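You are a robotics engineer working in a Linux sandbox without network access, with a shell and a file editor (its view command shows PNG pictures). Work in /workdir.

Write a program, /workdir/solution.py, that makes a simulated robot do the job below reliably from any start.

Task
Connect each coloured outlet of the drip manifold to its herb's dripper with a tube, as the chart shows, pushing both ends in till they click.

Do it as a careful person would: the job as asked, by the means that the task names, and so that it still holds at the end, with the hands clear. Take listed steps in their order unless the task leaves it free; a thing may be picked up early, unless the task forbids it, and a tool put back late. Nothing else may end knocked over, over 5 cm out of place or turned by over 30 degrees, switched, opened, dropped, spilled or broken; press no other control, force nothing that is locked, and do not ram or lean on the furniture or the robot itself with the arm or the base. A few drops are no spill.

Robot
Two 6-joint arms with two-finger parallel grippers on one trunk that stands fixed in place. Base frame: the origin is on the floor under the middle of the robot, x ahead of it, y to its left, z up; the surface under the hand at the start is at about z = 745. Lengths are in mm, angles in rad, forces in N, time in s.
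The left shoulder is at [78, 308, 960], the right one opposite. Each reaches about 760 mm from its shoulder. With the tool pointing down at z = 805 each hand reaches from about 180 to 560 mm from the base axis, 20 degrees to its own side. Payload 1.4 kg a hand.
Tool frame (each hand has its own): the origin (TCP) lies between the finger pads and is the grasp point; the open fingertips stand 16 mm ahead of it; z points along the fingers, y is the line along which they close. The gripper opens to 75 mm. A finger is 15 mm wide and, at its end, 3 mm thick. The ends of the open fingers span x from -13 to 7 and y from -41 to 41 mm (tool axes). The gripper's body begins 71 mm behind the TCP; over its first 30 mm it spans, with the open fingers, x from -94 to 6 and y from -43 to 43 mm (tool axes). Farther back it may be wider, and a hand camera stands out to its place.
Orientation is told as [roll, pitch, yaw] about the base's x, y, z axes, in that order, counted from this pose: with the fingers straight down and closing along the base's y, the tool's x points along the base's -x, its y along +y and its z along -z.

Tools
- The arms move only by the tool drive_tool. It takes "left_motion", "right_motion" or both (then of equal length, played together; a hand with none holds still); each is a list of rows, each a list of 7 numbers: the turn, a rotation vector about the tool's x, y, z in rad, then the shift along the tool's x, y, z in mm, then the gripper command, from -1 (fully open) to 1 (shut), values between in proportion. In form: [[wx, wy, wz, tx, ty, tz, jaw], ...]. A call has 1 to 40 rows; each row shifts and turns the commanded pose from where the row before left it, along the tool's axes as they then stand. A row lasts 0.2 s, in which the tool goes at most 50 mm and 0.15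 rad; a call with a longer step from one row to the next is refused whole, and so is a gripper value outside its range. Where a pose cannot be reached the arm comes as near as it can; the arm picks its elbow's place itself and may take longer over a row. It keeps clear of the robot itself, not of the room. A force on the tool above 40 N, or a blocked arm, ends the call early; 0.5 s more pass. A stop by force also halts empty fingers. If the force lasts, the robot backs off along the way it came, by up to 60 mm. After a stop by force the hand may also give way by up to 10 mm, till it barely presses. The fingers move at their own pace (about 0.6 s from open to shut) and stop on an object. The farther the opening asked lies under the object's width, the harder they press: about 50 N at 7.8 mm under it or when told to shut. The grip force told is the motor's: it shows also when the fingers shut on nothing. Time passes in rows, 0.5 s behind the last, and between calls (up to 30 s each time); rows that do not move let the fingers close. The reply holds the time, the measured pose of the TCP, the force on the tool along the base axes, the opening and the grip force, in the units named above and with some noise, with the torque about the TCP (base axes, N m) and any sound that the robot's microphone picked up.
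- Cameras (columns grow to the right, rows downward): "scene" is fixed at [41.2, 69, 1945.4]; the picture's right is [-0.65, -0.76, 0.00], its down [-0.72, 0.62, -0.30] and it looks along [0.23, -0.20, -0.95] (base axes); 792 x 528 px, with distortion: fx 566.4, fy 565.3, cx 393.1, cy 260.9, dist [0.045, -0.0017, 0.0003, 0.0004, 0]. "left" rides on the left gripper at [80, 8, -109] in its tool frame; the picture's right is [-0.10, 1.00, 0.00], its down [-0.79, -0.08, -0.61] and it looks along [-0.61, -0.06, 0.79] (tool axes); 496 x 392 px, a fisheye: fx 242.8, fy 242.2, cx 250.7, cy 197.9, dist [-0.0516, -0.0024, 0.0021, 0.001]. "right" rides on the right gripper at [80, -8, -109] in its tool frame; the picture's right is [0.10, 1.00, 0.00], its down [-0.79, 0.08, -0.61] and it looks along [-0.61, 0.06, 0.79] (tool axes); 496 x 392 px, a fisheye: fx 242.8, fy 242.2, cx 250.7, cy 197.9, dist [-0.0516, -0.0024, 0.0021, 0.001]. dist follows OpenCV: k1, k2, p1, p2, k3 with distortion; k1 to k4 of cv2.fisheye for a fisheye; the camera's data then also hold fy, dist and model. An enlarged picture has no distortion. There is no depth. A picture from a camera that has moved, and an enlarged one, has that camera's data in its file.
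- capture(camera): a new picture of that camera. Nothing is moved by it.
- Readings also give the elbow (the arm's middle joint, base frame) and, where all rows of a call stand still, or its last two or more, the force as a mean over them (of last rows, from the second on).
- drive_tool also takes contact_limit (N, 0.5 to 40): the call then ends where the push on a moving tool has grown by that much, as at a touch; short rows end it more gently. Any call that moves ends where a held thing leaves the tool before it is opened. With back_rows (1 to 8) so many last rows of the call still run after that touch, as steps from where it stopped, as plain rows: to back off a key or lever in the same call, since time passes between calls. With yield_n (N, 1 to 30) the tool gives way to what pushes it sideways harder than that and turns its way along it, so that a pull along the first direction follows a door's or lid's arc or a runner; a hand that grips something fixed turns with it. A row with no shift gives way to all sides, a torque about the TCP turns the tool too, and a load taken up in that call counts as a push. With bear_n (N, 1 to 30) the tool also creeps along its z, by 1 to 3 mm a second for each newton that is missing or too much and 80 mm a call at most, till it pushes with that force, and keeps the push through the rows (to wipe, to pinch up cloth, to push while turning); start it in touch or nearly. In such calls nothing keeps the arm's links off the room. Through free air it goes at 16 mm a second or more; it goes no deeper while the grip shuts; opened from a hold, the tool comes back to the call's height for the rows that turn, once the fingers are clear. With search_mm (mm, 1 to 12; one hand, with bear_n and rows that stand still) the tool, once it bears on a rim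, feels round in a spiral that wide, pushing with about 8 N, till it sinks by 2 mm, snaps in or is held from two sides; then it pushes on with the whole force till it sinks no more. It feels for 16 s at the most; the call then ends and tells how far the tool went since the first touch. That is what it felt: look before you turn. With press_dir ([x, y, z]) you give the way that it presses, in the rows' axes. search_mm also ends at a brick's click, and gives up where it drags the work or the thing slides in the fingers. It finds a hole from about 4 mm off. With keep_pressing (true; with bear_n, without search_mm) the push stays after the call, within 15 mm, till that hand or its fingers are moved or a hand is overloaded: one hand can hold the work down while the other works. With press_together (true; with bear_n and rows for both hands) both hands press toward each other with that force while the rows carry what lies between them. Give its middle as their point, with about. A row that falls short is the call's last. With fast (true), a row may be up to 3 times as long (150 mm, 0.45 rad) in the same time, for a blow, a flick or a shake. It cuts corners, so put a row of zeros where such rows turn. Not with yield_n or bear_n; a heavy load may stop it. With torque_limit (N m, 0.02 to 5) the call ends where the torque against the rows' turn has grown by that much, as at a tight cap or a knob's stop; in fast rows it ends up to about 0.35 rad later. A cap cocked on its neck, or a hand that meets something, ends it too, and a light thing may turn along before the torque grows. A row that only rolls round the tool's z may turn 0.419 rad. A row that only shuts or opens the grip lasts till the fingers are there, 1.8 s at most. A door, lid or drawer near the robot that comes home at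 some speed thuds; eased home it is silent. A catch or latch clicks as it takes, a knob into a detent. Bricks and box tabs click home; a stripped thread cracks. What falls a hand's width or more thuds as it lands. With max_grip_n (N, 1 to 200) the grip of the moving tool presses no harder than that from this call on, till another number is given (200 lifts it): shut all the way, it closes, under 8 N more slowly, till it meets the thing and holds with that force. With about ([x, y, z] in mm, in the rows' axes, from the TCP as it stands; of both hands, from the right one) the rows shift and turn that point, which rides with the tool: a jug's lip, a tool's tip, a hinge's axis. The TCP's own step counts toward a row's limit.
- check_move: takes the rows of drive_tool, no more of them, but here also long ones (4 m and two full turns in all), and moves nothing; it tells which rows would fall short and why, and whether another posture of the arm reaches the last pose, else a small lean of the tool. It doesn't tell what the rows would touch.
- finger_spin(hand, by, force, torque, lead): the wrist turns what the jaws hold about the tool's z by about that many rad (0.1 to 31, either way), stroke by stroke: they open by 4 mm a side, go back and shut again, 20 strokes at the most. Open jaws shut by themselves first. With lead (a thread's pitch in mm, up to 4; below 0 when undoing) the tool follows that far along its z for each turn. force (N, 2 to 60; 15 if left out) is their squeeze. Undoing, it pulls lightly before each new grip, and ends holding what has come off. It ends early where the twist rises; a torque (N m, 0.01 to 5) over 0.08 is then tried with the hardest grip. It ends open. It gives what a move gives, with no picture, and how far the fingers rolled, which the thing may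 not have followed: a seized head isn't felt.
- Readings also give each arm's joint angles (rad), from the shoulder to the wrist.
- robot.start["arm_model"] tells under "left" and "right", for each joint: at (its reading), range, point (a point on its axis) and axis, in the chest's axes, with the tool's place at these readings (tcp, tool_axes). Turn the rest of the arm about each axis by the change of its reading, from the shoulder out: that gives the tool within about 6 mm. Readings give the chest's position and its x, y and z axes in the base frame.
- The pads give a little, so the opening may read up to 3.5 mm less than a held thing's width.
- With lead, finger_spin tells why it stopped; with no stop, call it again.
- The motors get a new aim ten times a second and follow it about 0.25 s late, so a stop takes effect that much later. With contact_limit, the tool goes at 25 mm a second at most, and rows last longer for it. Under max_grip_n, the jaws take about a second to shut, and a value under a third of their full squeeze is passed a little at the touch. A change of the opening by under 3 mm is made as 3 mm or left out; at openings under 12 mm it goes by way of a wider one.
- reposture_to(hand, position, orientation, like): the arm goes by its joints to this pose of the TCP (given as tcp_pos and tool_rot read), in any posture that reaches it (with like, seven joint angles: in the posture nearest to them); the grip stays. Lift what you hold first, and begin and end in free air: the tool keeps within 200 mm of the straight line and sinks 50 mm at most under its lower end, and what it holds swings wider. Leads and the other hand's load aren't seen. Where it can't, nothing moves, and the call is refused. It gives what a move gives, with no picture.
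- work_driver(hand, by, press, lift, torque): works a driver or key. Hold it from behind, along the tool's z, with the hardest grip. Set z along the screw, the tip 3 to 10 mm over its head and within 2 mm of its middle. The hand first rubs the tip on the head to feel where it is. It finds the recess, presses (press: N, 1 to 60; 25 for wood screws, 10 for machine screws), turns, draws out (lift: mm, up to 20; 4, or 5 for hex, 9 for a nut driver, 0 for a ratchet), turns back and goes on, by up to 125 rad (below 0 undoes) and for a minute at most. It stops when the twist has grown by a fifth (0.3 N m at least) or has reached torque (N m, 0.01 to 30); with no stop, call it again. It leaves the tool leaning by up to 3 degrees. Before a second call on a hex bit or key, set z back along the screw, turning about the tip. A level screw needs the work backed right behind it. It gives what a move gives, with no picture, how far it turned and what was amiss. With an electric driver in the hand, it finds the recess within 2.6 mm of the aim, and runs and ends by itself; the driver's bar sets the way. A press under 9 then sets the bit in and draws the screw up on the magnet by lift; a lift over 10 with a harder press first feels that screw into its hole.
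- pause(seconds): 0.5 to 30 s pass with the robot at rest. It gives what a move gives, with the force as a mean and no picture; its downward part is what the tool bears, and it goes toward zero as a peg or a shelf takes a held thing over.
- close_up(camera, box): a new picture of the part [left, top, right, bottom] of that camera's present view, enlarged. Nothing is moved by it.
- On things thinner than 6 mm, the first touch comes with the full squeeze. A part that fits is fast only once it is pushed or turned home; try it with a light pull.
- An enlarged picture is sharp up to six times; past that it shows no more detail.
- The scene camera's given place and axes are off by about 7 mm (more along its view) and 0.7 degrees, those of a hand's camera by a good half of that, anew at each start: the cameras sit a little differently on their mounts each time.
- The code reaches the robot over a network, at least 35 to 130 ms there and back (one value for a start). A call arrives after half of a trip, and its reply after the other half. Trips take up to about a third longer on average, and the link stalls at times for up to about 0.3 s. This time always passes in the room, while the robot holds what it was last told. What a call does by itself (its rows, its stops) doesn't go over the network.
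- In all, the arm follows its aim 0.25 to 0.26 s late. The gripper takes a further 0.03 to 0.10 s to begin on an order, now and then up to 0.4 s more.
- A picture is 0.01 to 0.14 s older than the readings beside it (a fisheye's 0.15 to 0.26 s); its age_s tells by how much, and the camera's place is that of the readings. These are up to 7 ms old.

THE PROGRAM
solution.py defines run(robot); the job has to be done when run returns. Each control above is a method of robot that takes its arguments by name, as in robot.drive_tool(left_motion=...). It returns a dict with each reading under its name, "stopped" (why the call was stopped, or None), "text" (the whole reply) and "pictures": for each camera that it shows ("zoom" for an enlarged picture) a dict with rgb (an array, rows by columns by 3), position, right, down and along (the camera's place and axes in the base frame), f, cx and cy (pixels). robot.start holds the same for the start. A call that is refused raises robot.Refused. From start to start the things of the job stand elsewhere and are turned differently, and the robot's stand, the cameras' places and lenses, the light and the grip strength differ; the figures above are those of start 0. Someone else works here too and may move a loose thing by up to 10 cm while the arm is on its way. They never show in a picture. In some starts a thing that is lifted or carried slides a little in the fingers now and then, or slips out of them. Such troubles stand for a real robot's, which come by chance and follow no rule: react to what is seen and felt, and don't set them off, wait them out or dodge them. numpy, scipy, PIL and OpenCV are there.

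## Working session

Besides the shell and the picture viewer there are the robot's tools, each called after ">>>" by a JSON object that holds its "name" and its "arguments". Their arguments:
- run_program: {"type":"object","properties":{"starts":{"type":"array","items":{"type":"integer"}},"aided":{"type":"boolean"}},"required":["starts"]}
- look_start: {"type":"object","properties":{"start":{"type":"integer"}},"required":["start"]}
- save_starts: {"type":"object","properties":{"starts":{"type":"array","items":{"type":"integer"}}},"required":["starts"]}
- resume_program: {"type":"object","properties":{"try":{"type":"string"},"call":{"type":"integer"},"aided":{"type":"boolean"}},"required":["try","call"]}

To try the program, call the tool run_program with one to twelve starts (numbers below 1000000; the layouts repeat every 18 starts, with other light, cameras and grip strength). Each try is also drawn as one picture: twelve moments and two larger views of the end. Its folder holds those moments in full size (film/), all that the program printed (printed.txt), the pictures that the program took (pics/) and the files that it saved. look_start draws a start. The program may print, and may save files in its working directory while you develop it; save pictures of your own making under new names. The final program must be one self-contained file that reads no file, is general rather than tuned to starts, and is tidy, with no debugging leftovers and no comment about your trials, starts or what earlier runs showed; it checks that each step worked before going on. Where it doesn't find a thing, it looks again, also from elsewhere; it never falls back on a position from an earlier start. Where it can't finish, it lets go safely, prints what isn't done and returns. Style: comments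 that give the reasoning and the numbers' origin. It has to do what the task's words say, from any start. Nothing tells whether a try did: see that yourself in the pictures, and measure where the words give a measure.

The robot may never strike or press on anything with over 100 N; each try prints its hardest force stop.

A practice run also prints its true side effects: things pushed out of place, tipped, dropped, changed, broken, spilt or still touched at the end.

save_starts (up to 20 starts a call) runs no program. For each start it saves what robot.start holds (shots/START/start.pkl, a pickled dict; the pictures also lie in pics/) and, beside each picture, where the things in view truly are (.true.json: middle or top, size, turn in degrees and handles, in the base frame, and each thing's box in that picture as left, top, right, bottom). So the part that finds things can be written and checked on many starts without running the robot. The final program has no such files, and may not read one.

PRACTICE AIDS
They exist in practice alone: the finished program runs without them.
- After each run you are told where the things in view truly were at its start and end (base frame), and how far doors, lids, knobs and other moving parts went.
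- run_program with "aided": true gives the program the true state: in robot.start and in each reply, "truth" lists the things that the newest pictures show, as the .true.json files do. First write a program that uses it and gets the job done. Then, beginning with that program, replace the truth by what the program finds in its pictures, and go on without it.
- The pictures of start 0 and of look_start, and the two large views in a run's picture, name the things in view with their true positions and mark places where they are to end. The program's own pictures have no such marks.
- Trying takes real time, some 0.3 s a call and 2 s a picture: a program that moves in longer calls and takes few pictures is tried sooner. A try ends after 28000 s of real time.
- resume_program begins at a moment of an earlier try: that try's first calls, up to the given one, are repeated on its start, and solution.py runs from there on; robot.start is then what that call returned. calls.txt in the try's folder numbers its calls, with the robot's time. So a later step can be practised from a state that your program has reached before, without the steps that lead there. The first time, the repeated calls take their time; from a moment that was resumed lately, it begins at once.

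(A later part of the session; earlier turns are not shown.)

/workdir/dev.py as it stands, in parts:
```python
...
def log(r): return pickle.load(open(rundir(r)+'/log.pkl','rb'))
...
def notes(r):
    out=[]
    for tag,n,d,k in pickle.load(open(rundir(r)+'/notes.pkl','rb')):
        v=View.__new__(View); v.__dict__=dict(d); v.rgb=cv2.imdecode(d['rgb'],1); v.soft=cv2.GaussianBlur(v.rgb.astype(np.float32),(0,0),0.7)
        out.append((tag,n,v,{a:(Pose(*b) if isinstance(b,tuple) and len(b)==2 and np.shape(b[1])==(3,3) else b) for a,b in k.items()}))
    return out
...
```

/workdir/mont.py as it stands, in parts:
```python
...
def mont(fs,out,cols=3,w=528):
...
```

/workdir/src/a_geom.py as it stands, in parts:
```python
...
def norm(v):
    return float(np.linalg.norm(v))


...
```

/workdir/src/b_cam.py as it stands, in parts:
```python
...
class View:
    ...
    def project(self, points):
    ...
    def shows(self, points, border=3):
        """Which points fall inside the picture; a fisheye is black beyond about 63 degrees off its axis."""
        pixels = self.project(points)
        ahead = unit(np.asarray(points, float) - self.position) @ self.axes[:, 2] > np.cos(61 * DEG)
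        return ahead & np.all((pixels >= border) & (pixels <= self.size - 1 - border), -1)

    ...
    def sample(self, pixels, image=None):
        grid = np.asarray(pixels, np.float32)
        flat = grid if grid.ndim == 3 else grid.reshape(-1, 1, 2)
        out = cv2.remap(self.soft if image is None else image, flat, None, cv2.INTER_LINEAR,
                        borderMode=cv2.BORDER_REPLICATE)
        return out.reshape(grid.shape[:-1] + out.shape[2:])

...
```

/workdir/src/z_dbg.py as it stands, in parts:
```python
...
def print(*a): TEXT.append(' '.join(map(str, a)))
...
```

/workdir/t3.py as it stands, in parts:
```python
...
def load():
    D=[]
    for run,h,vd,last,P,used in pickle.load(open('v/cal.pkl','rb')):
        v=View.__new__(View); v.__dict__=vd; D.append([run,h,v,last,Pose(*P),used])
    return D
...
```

View /workdir/v/a.png

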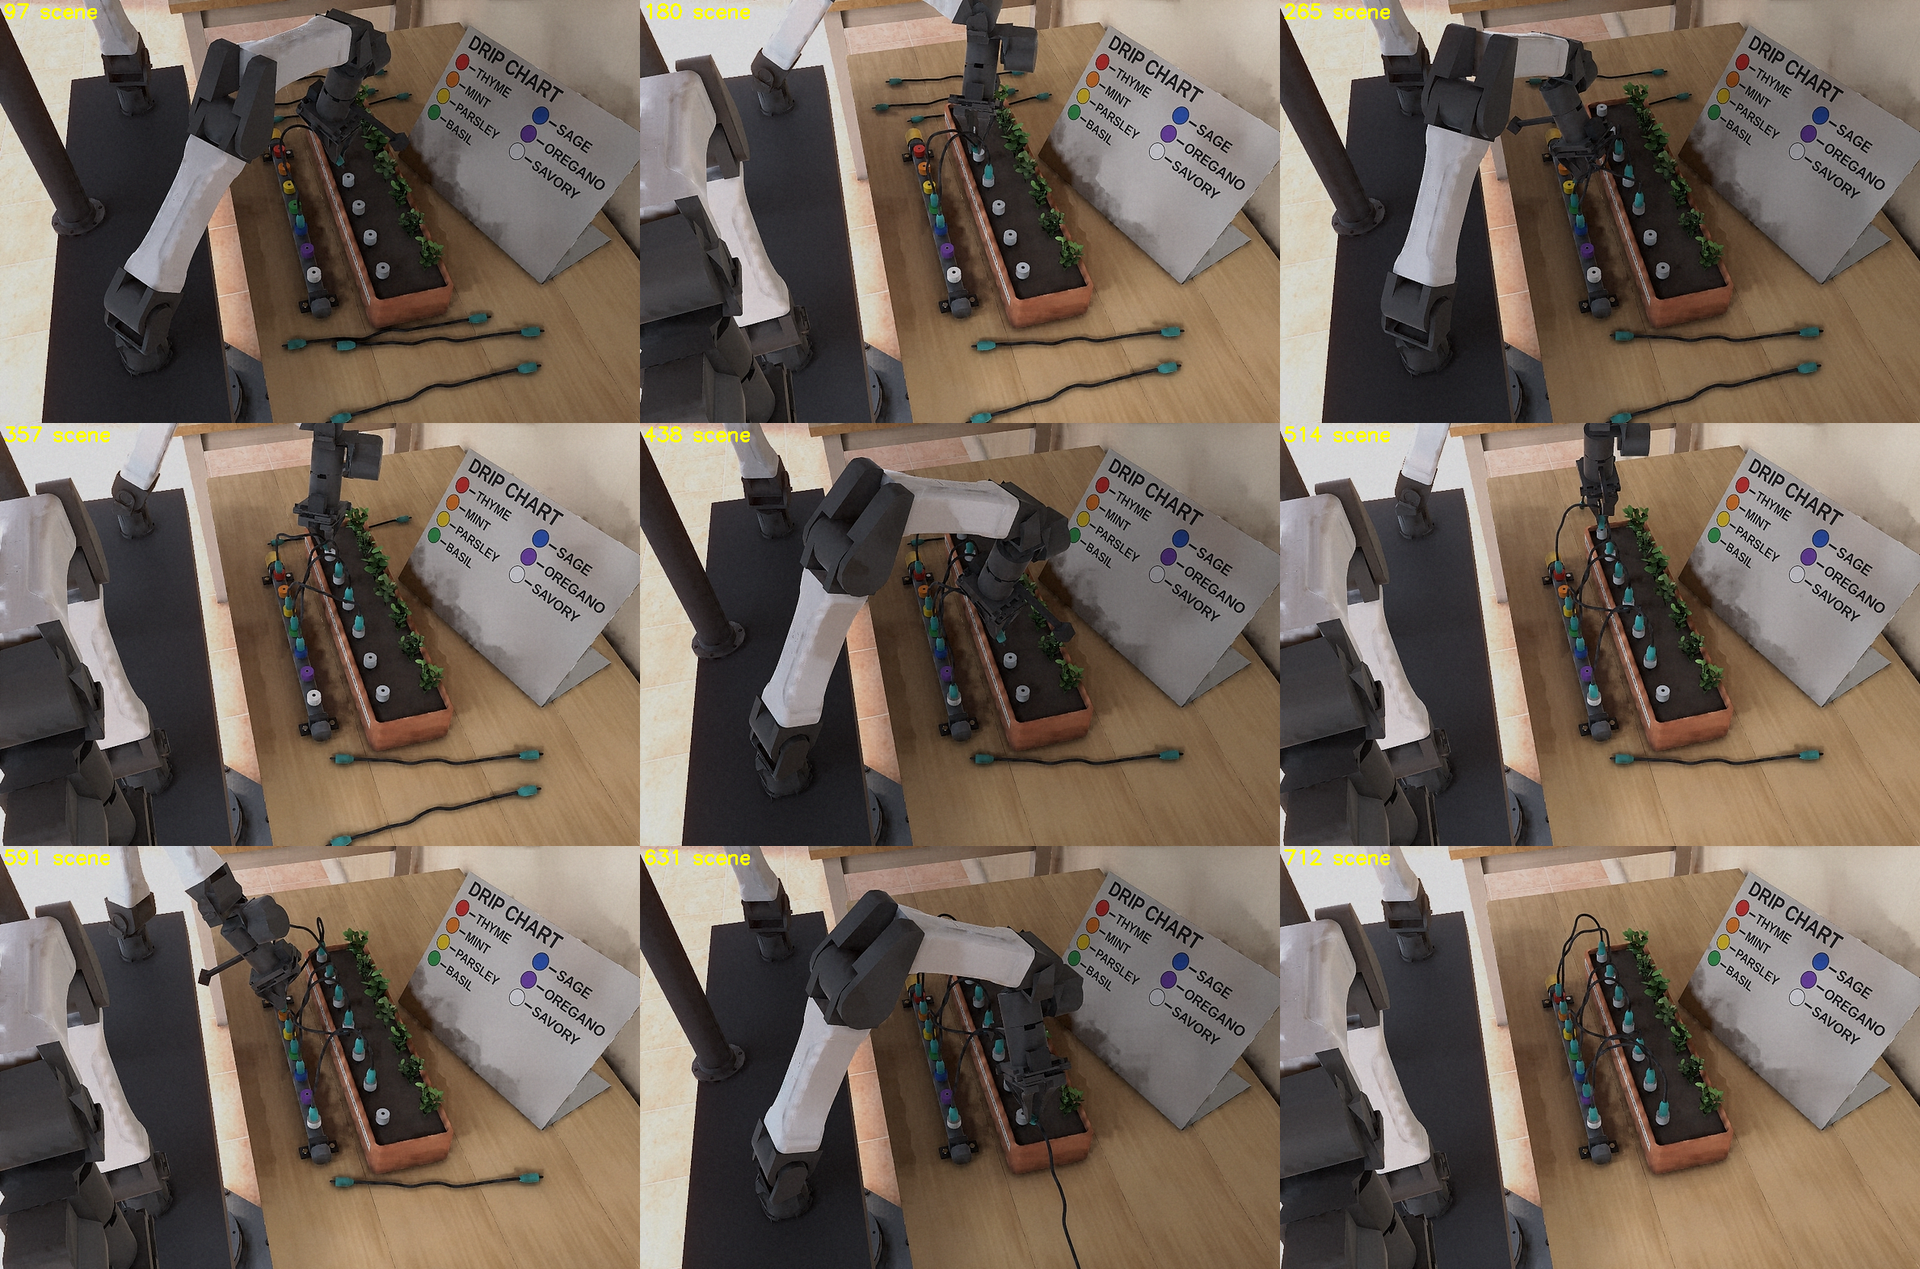

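View /workdir/runs/030_start2/film.png

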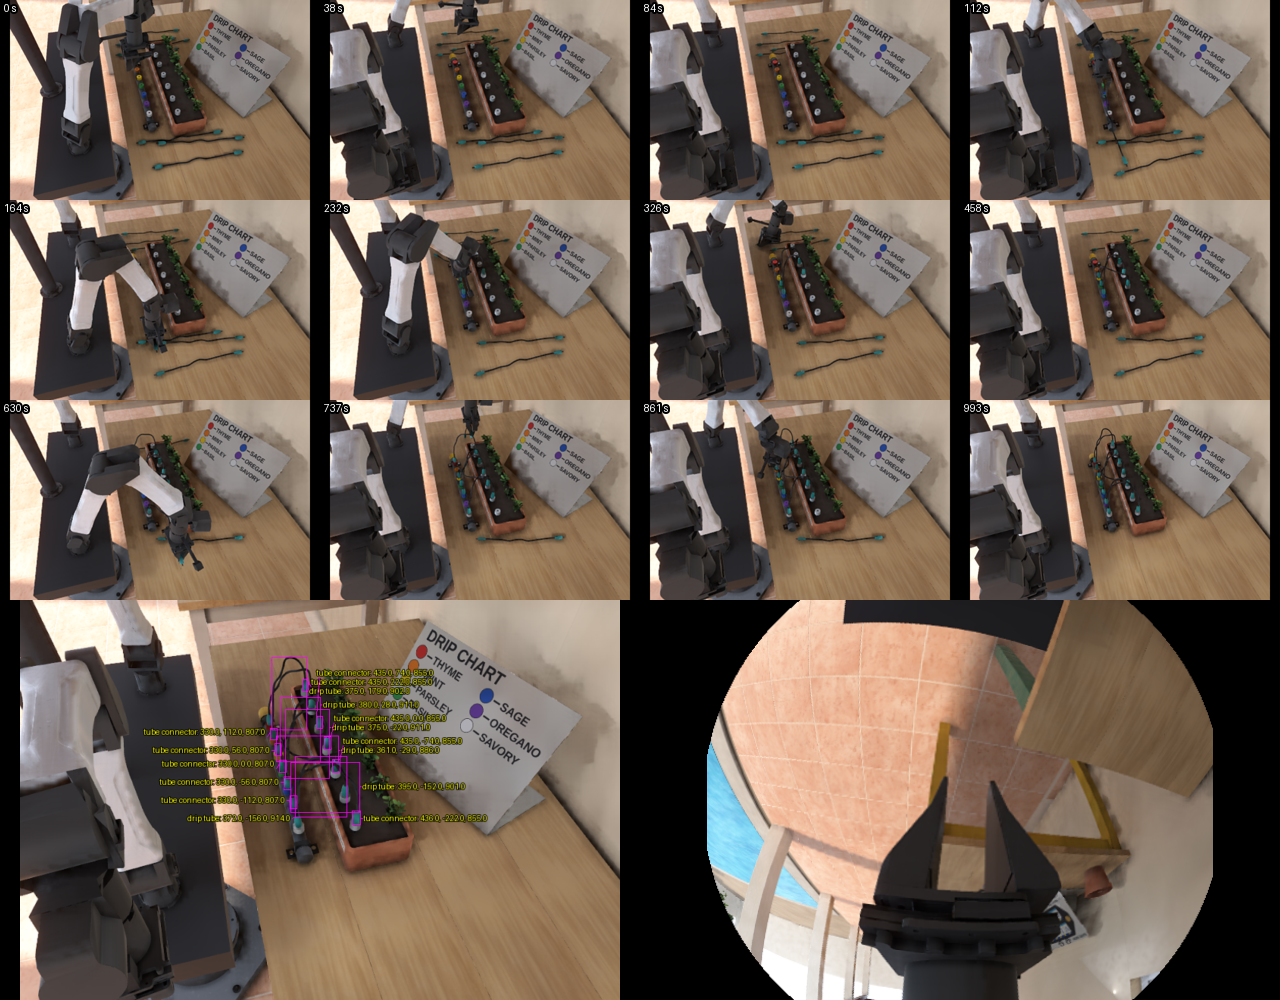

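```bash
cd /workdir; cat > t34.py <<'E'
import re,glob,sys
for f in sorted(sum([glob.glob(f'runs/{r}_*/dbg.txt') for r in sys.argv[1:]],[])):
    lay=None;low=None;pl=None
    for l in open(f):
        if l.startswith('  lay az'): lay=l.split()[2::2]
        if l.startswith('  lower'): low=l.split()[2]
        if l.startswith('  plugged'): pl=l.split()[1]
        if l.startswith(' E2') and lay:
            w=l.split(); d=lambda a,b:(int(a)-int(b)+180)%360-180
            print(f[5:-8],'s',pl,'az',lay[0],'yaw-az',d(lay[1],lay[0]),'out',low,'-> r',w[4],'err',d(w[5],lay[0]),'tilt',w[6],'askew',d(w[7],w[5]),'cost',w[9][:4]); lay=None
E
python t34.py 028 029 030 031 032
```

```text
028_start2 s 4 az -95 yaw-az 0 out None -> r 257 err 2 tilt 53 askew 0 cost 0.30
028_start2 s 3 az 105 yaw-az -10 out None -> r 53 err -116 tilt 90 askew -79 cost inf
028_start2 s 9 az 145 yaw-az -40 out None -> r 251 err -38 tilt 68 askew -5 cost 2.29
028_start2 s 11 az -110 yaw-az 0 out None -> r 160 err -3 tilt 16 askew -98 cost 1.44
028_start6 s 10 az -140 yaw-az 20 out None -> r 216 err 12 tilt 34 askew 1 cost inf
028_start6 s 4 az -100 yaw-az -40 out None -> r 250 err -11 tilt 68 askew 27 cost 2.02
028_start6 s 4 az -85 yaw-az 20 out None -> r 186 err 14 tilt 52 askew 72 cost inf
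028_start6 s 4 az 105 yaw-az 0 out None -> r 209 err 8 tilt 75 askew 75 cost 0.89
030_start0 s 4 az -95 yaw-az 20 out 300 -> r 264 err 5 tilt 59 askew -3 cost 0.87
030_start0 s 9 az 145 yaw-az -10 out 200 -> r 228 err -9 tilt 40 askew 7 cost 3.60
030_start0 s 3 az 105 yaw-az 0 out 280 -> r 259 err 4 tilt 61 askew -6 cost 1.07
030_start2 s 4 az -95 yaw-az 0 out 300 -> r 232 err 4 tilt 52 askew -1 cost 0.30
030_start2 s 3 az 105 yaw-az -10 out 280 -> r 263 err 0 tilt 59 askew 2 cost 0.14
030_start2 s 11 az -110 yaw-az 0 out 280 -> r 234 err -1 tilt 47 askew 15 cost 0.87
030_start2 s 0 az 80 yaw-az -10 out 300 -> r 255 err -5 tilt 52 askew 4 cost 0.52
030_start2 s 6 az -80 yaw-az 10 out 300 -> r 254 err 6 tilt 54 askew -8 cost 0.39
030_start2 s 7 az 90 yaw-az -10 out 300 -> r 244 err 1 tilt 49 askew 2 cost 0.44
030_start2 s 13 az -85 yaw-az 0 out 300 -> r 219 err -3 tilt 32 askew 2 cost 0.47
032_start11 s 4 az -85 yaw-az -30 out 300 -> r 260 err -12 tilt 63 askew 10 cost inf
032_start11 s 4 az -85 yaw-az -30 out 220 -> r 224 err 6 tilt 60 askew 35 cost inf
032_start13 s 4 az -95 yaw-az 0 out 300 -> r 249 err 0 tilt 51 askew 3 cost 1.78
032_start13 s 3 az 105 yaw-az -10 out 260 -> r 192 err 28 tilt 21 askew 88 cost 3.38
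032_start13 s 3 az 105 yaw-az 0 out 260 -> r 265 err -2 tilt 70 askew -12 cost 0.16
032_start13 s 11 az -115 yaw-az 0 out 300 -> r 230 err -8 tilt 42 askew 13 cost 1.80
032_start13 s 8 az 100 yaw-az 0 out 300 -> r 200 err -1 tilt 32 askew 2 cost 0.16
032_start13 s 6 az -70 yaw-az 10 out 300 -> r 251 err 4 tilt 53 askew -7 cost 0.19
032_start13 s 7 az 100 yaw-az 0 out 300 -> r 224 err -5 tilt 45 askew 5 cost 0.62
032_start18 s 4 az -90 yaw-az 0 out 300 -> r 263 err -2 tilt 67 askew -6 cost 0.67
032_start18 s 9 az 140 yaw-az -10 out 200 -> r 236 err -2 tilt 44 askew -1 cost 3.67
032_start18 s 11 az -110 yaw-az 20 out 300 -> r 245 err -1 tilt 51 askew 1 cost 1.69
032_start18 s 11 az -135 yaw-az 40 out 220 -> r 238 err 22 tilt 50 askew -3 cost 3.11
032_start18 s 11 az -110 yaw-az 10 out 300 -> r 218 err -13 tilt 43 askew 33 cost 4.36
032_start6 s 10 az -140 yaw-az 20 out 200 -> r 210 err -9 tilt 32 askew -23 cost 0.18
032_start7 s 4 az -100 yaw-az 10 out 300 -> r 253 err 4 tilt 53 askew -8 cost 0.93
032_start7 s 9 az 105 yaw-az 20 out 300 -> r 243 err 10 tilt 60 askew -5 cost 5.33
032_start7 s 11 az -110 yaw-az 10 out 300 -> r 170 err 7 tilt 11 askew 89 cost inf
```

```bash
cd /workdir; grep -l "search_mm" runs/*/solution.py; grep -l "bear_n" runs/*/solution.py | tr '\n' ' '; for f in $(grep -l "search_mm" runs/*/solution.py); do grep -n "search_mm" $f | cut -c1-220; done | head; ls *.md notes* 2>/dev/null
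```

```text
runs/005_start6/solution.py
runs/012_start6/solution.py
runs/016_start6/solution.py
runs/017_start6/solution.py
runs/005_start6/solution.py runs/008_start6/solution.py runs/009_start6/solution.py runs/010_start6/solution.py runs/012_start6/solution.py runs/014_start6/solution.py runs/015_start6/solution.py runs/016_start6/solution.py runs/017_start6/solution.py runs/018_start6/solution.py runs/019_start6/solution.py runs/020_start14/solution.py runs/021_start3/solution.py runs/022_start3/solution.py 93:    r=b.call('drive_tool',left_motion=[[0,0,0,0,0,0,1]]*10,bear_n=25,search_mm=5,press_dir=d); b.show(h); print(r['text'])
108:    r=b.call('drive_tool',left_motion=[[0,0,0,0,0,0,1]]*5,bear_n=26,press_dir=d,search_mm=4); b.show(h); print(r['text'][-400:])
938:    a.drive([a.aim]*3,bear_n=26,press_dir=d,search_mm=4); print('  pushed',a.pose.t-z0,a.force)
938:    a.drive([a.aim]*3,bear_n=26,press_dir=d,search_mm=4); print('  pushed',a.pose.t-z0,a.force)
```

```bash
cd /workdir; cat > t35.py <<'E'
exec(open('/workdir/dev.py').read())
S=set()
for f in glob.glob('shots/*/pics/*.true.json'):
    for t in json.load(open(f))['things']: S.add(t['name'])
print(S)
for r in ('32:11','32:14','32:6'):
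    L=log(r)
    for i,(n,k,rep) in enumerate(L):
        if n=='drive_tool' and 'short by' in rep.get('text',''):
            h='left' if 'left_motion' in k else 'right'
            print(r,i,len(k[h+'_motion']),round(rep['time']-L[i-1][2].get('time',np.nan),1),rep['stopped'],[l[:330] for l in rep['text'].split('\n') if 'short by' in l])
E
python t35.py | head -14
```

```text
{'tube connector', 'drip tube'}
32:11 92 5 1.2 None ["left hand out of reach, approached as far as the arm can: row 3 (row 3: the arm would meet the robot's body; short by 8.0 mm and 0.017 rad)"]
32:14 69 21 4.6 None ["left hand out of reach, approached as far as the arm can: row 20 (row 20: the arm would meet the robot's body; short by 5.0 mm and 0.017 rad)"]
32:14 285 5 1.3 None ["left hand out of reach, approached as far as the arm can: row 4 (row 4: the arm would meet the robot's body; short by 8.0 mm and 0.017 rad)"]
32:14 288 7 0.7 None ["left hand out of reach, approached as far as the arm can: row 1 (row 1: the arm would meet the robot's body; short by 4.0 mm and 0.017 rad)"]
32:14 291 5 0.7 None ["left hand out of reach, approached as far as the arm can: row 1 (row 1: the arm would meet the robot's body; short by 9.0 mm and 0.035 rad)"]
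32:14 293 5 0.7 None ["left hand out of reach, approached as far as the arm can: row 1 (row 1: the arm would meet the robot's body; short by 10.0 mm and 0.035 rad)"]
32:14 395 16 3.8 None ["left hand out of reach, approached as far as the arm can: row 15 (row 15: the arm would meet the robot's body; short by 7.0 mm and 0.017 rad)"]
```

```bash
cd /workdir; cat > t36.py <<'E'
exec(open('/workdir/dev.py').read())
V=[(v,k['rig']) for r in ('32:13','32:6','32:7','32:18','30:2') for tag,n,v,k in notes(r) if tag in('survey','read','rig','zone') and k.get('rig') is not None]
print(len(V))
def section(axis,us,zs,along):
    tot=np.zeros((len(zs),len(us))); cnt=tot.copy()+1e-3
    for v,rig in V:
        U,Z,A=np.meshgrid(us,zs,along)
        P=np.stack([U,A,Z] if axis==0 else [A,U,Z],-1); W=rig(P.reshape(-1,3))
        if norm(W.mean(0)-v.position)>330: continue
        ok=v.shows(W).reshape(U.shape); c=v.sample(v.project(W).reshape(len(zs),-1,2)).reshape(U.shape+(3,))
        n=ok.sum(2); m=np.log((c*ok[...,None]).sum(2)/(n[...,None]+1e-6)+20)
        g=np.sqrt((np.gradient(m,axis=0)**2+np.gradient(m,axis=1)**2).sum(2)); good=cv2.erode((n==len(along)).astype(np.uint8),np.ones((3,3)))
        tot+=np.minimum(g,0.05)*good; cnt+=good
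    im=cv2.resize((np.clip(tot/cnt/0.045,0,1)*255).astype(np.uint8)[::-1],None,fx=5,fy=5,interpolation=cv2.INTER_CUBIC); im=np.dstack([im]*3)
    for i,u in enumerate(us):
        if u%10==0: cv2.line(im,(5*i+2,0),(5*i+2,12),(255,255,0)); cv2.putText(im,str(int(u)),(5*i-10,26),0,0.45,(255,255,0))
    for i,z in enumerate(zs[::-1]):
        if z%10==0: cv2.line(im,(0,5*i+2),(12,5*i+2),(255,255,0)); cv2.putText(im,str(int(z)),(14,5*i+6),0,0.45,(255,255,0))
    return im
zs=np.arange(30,100,.5)
ims=[section(0,np.arange(55,115,.5),zs,np.r_[np.linspace(100,122,4),np.linspace(174,196,4)]),section(1,np.arange(240,300,.5),zs,np.linspace(125,170,8)),section(1,np.arange(-300,-240,.5),zs,np.linspace(125,170,8))]
mont(ims,'/workdir/v/a.png',3,600)
E
python t36.py
```

```text
190
```

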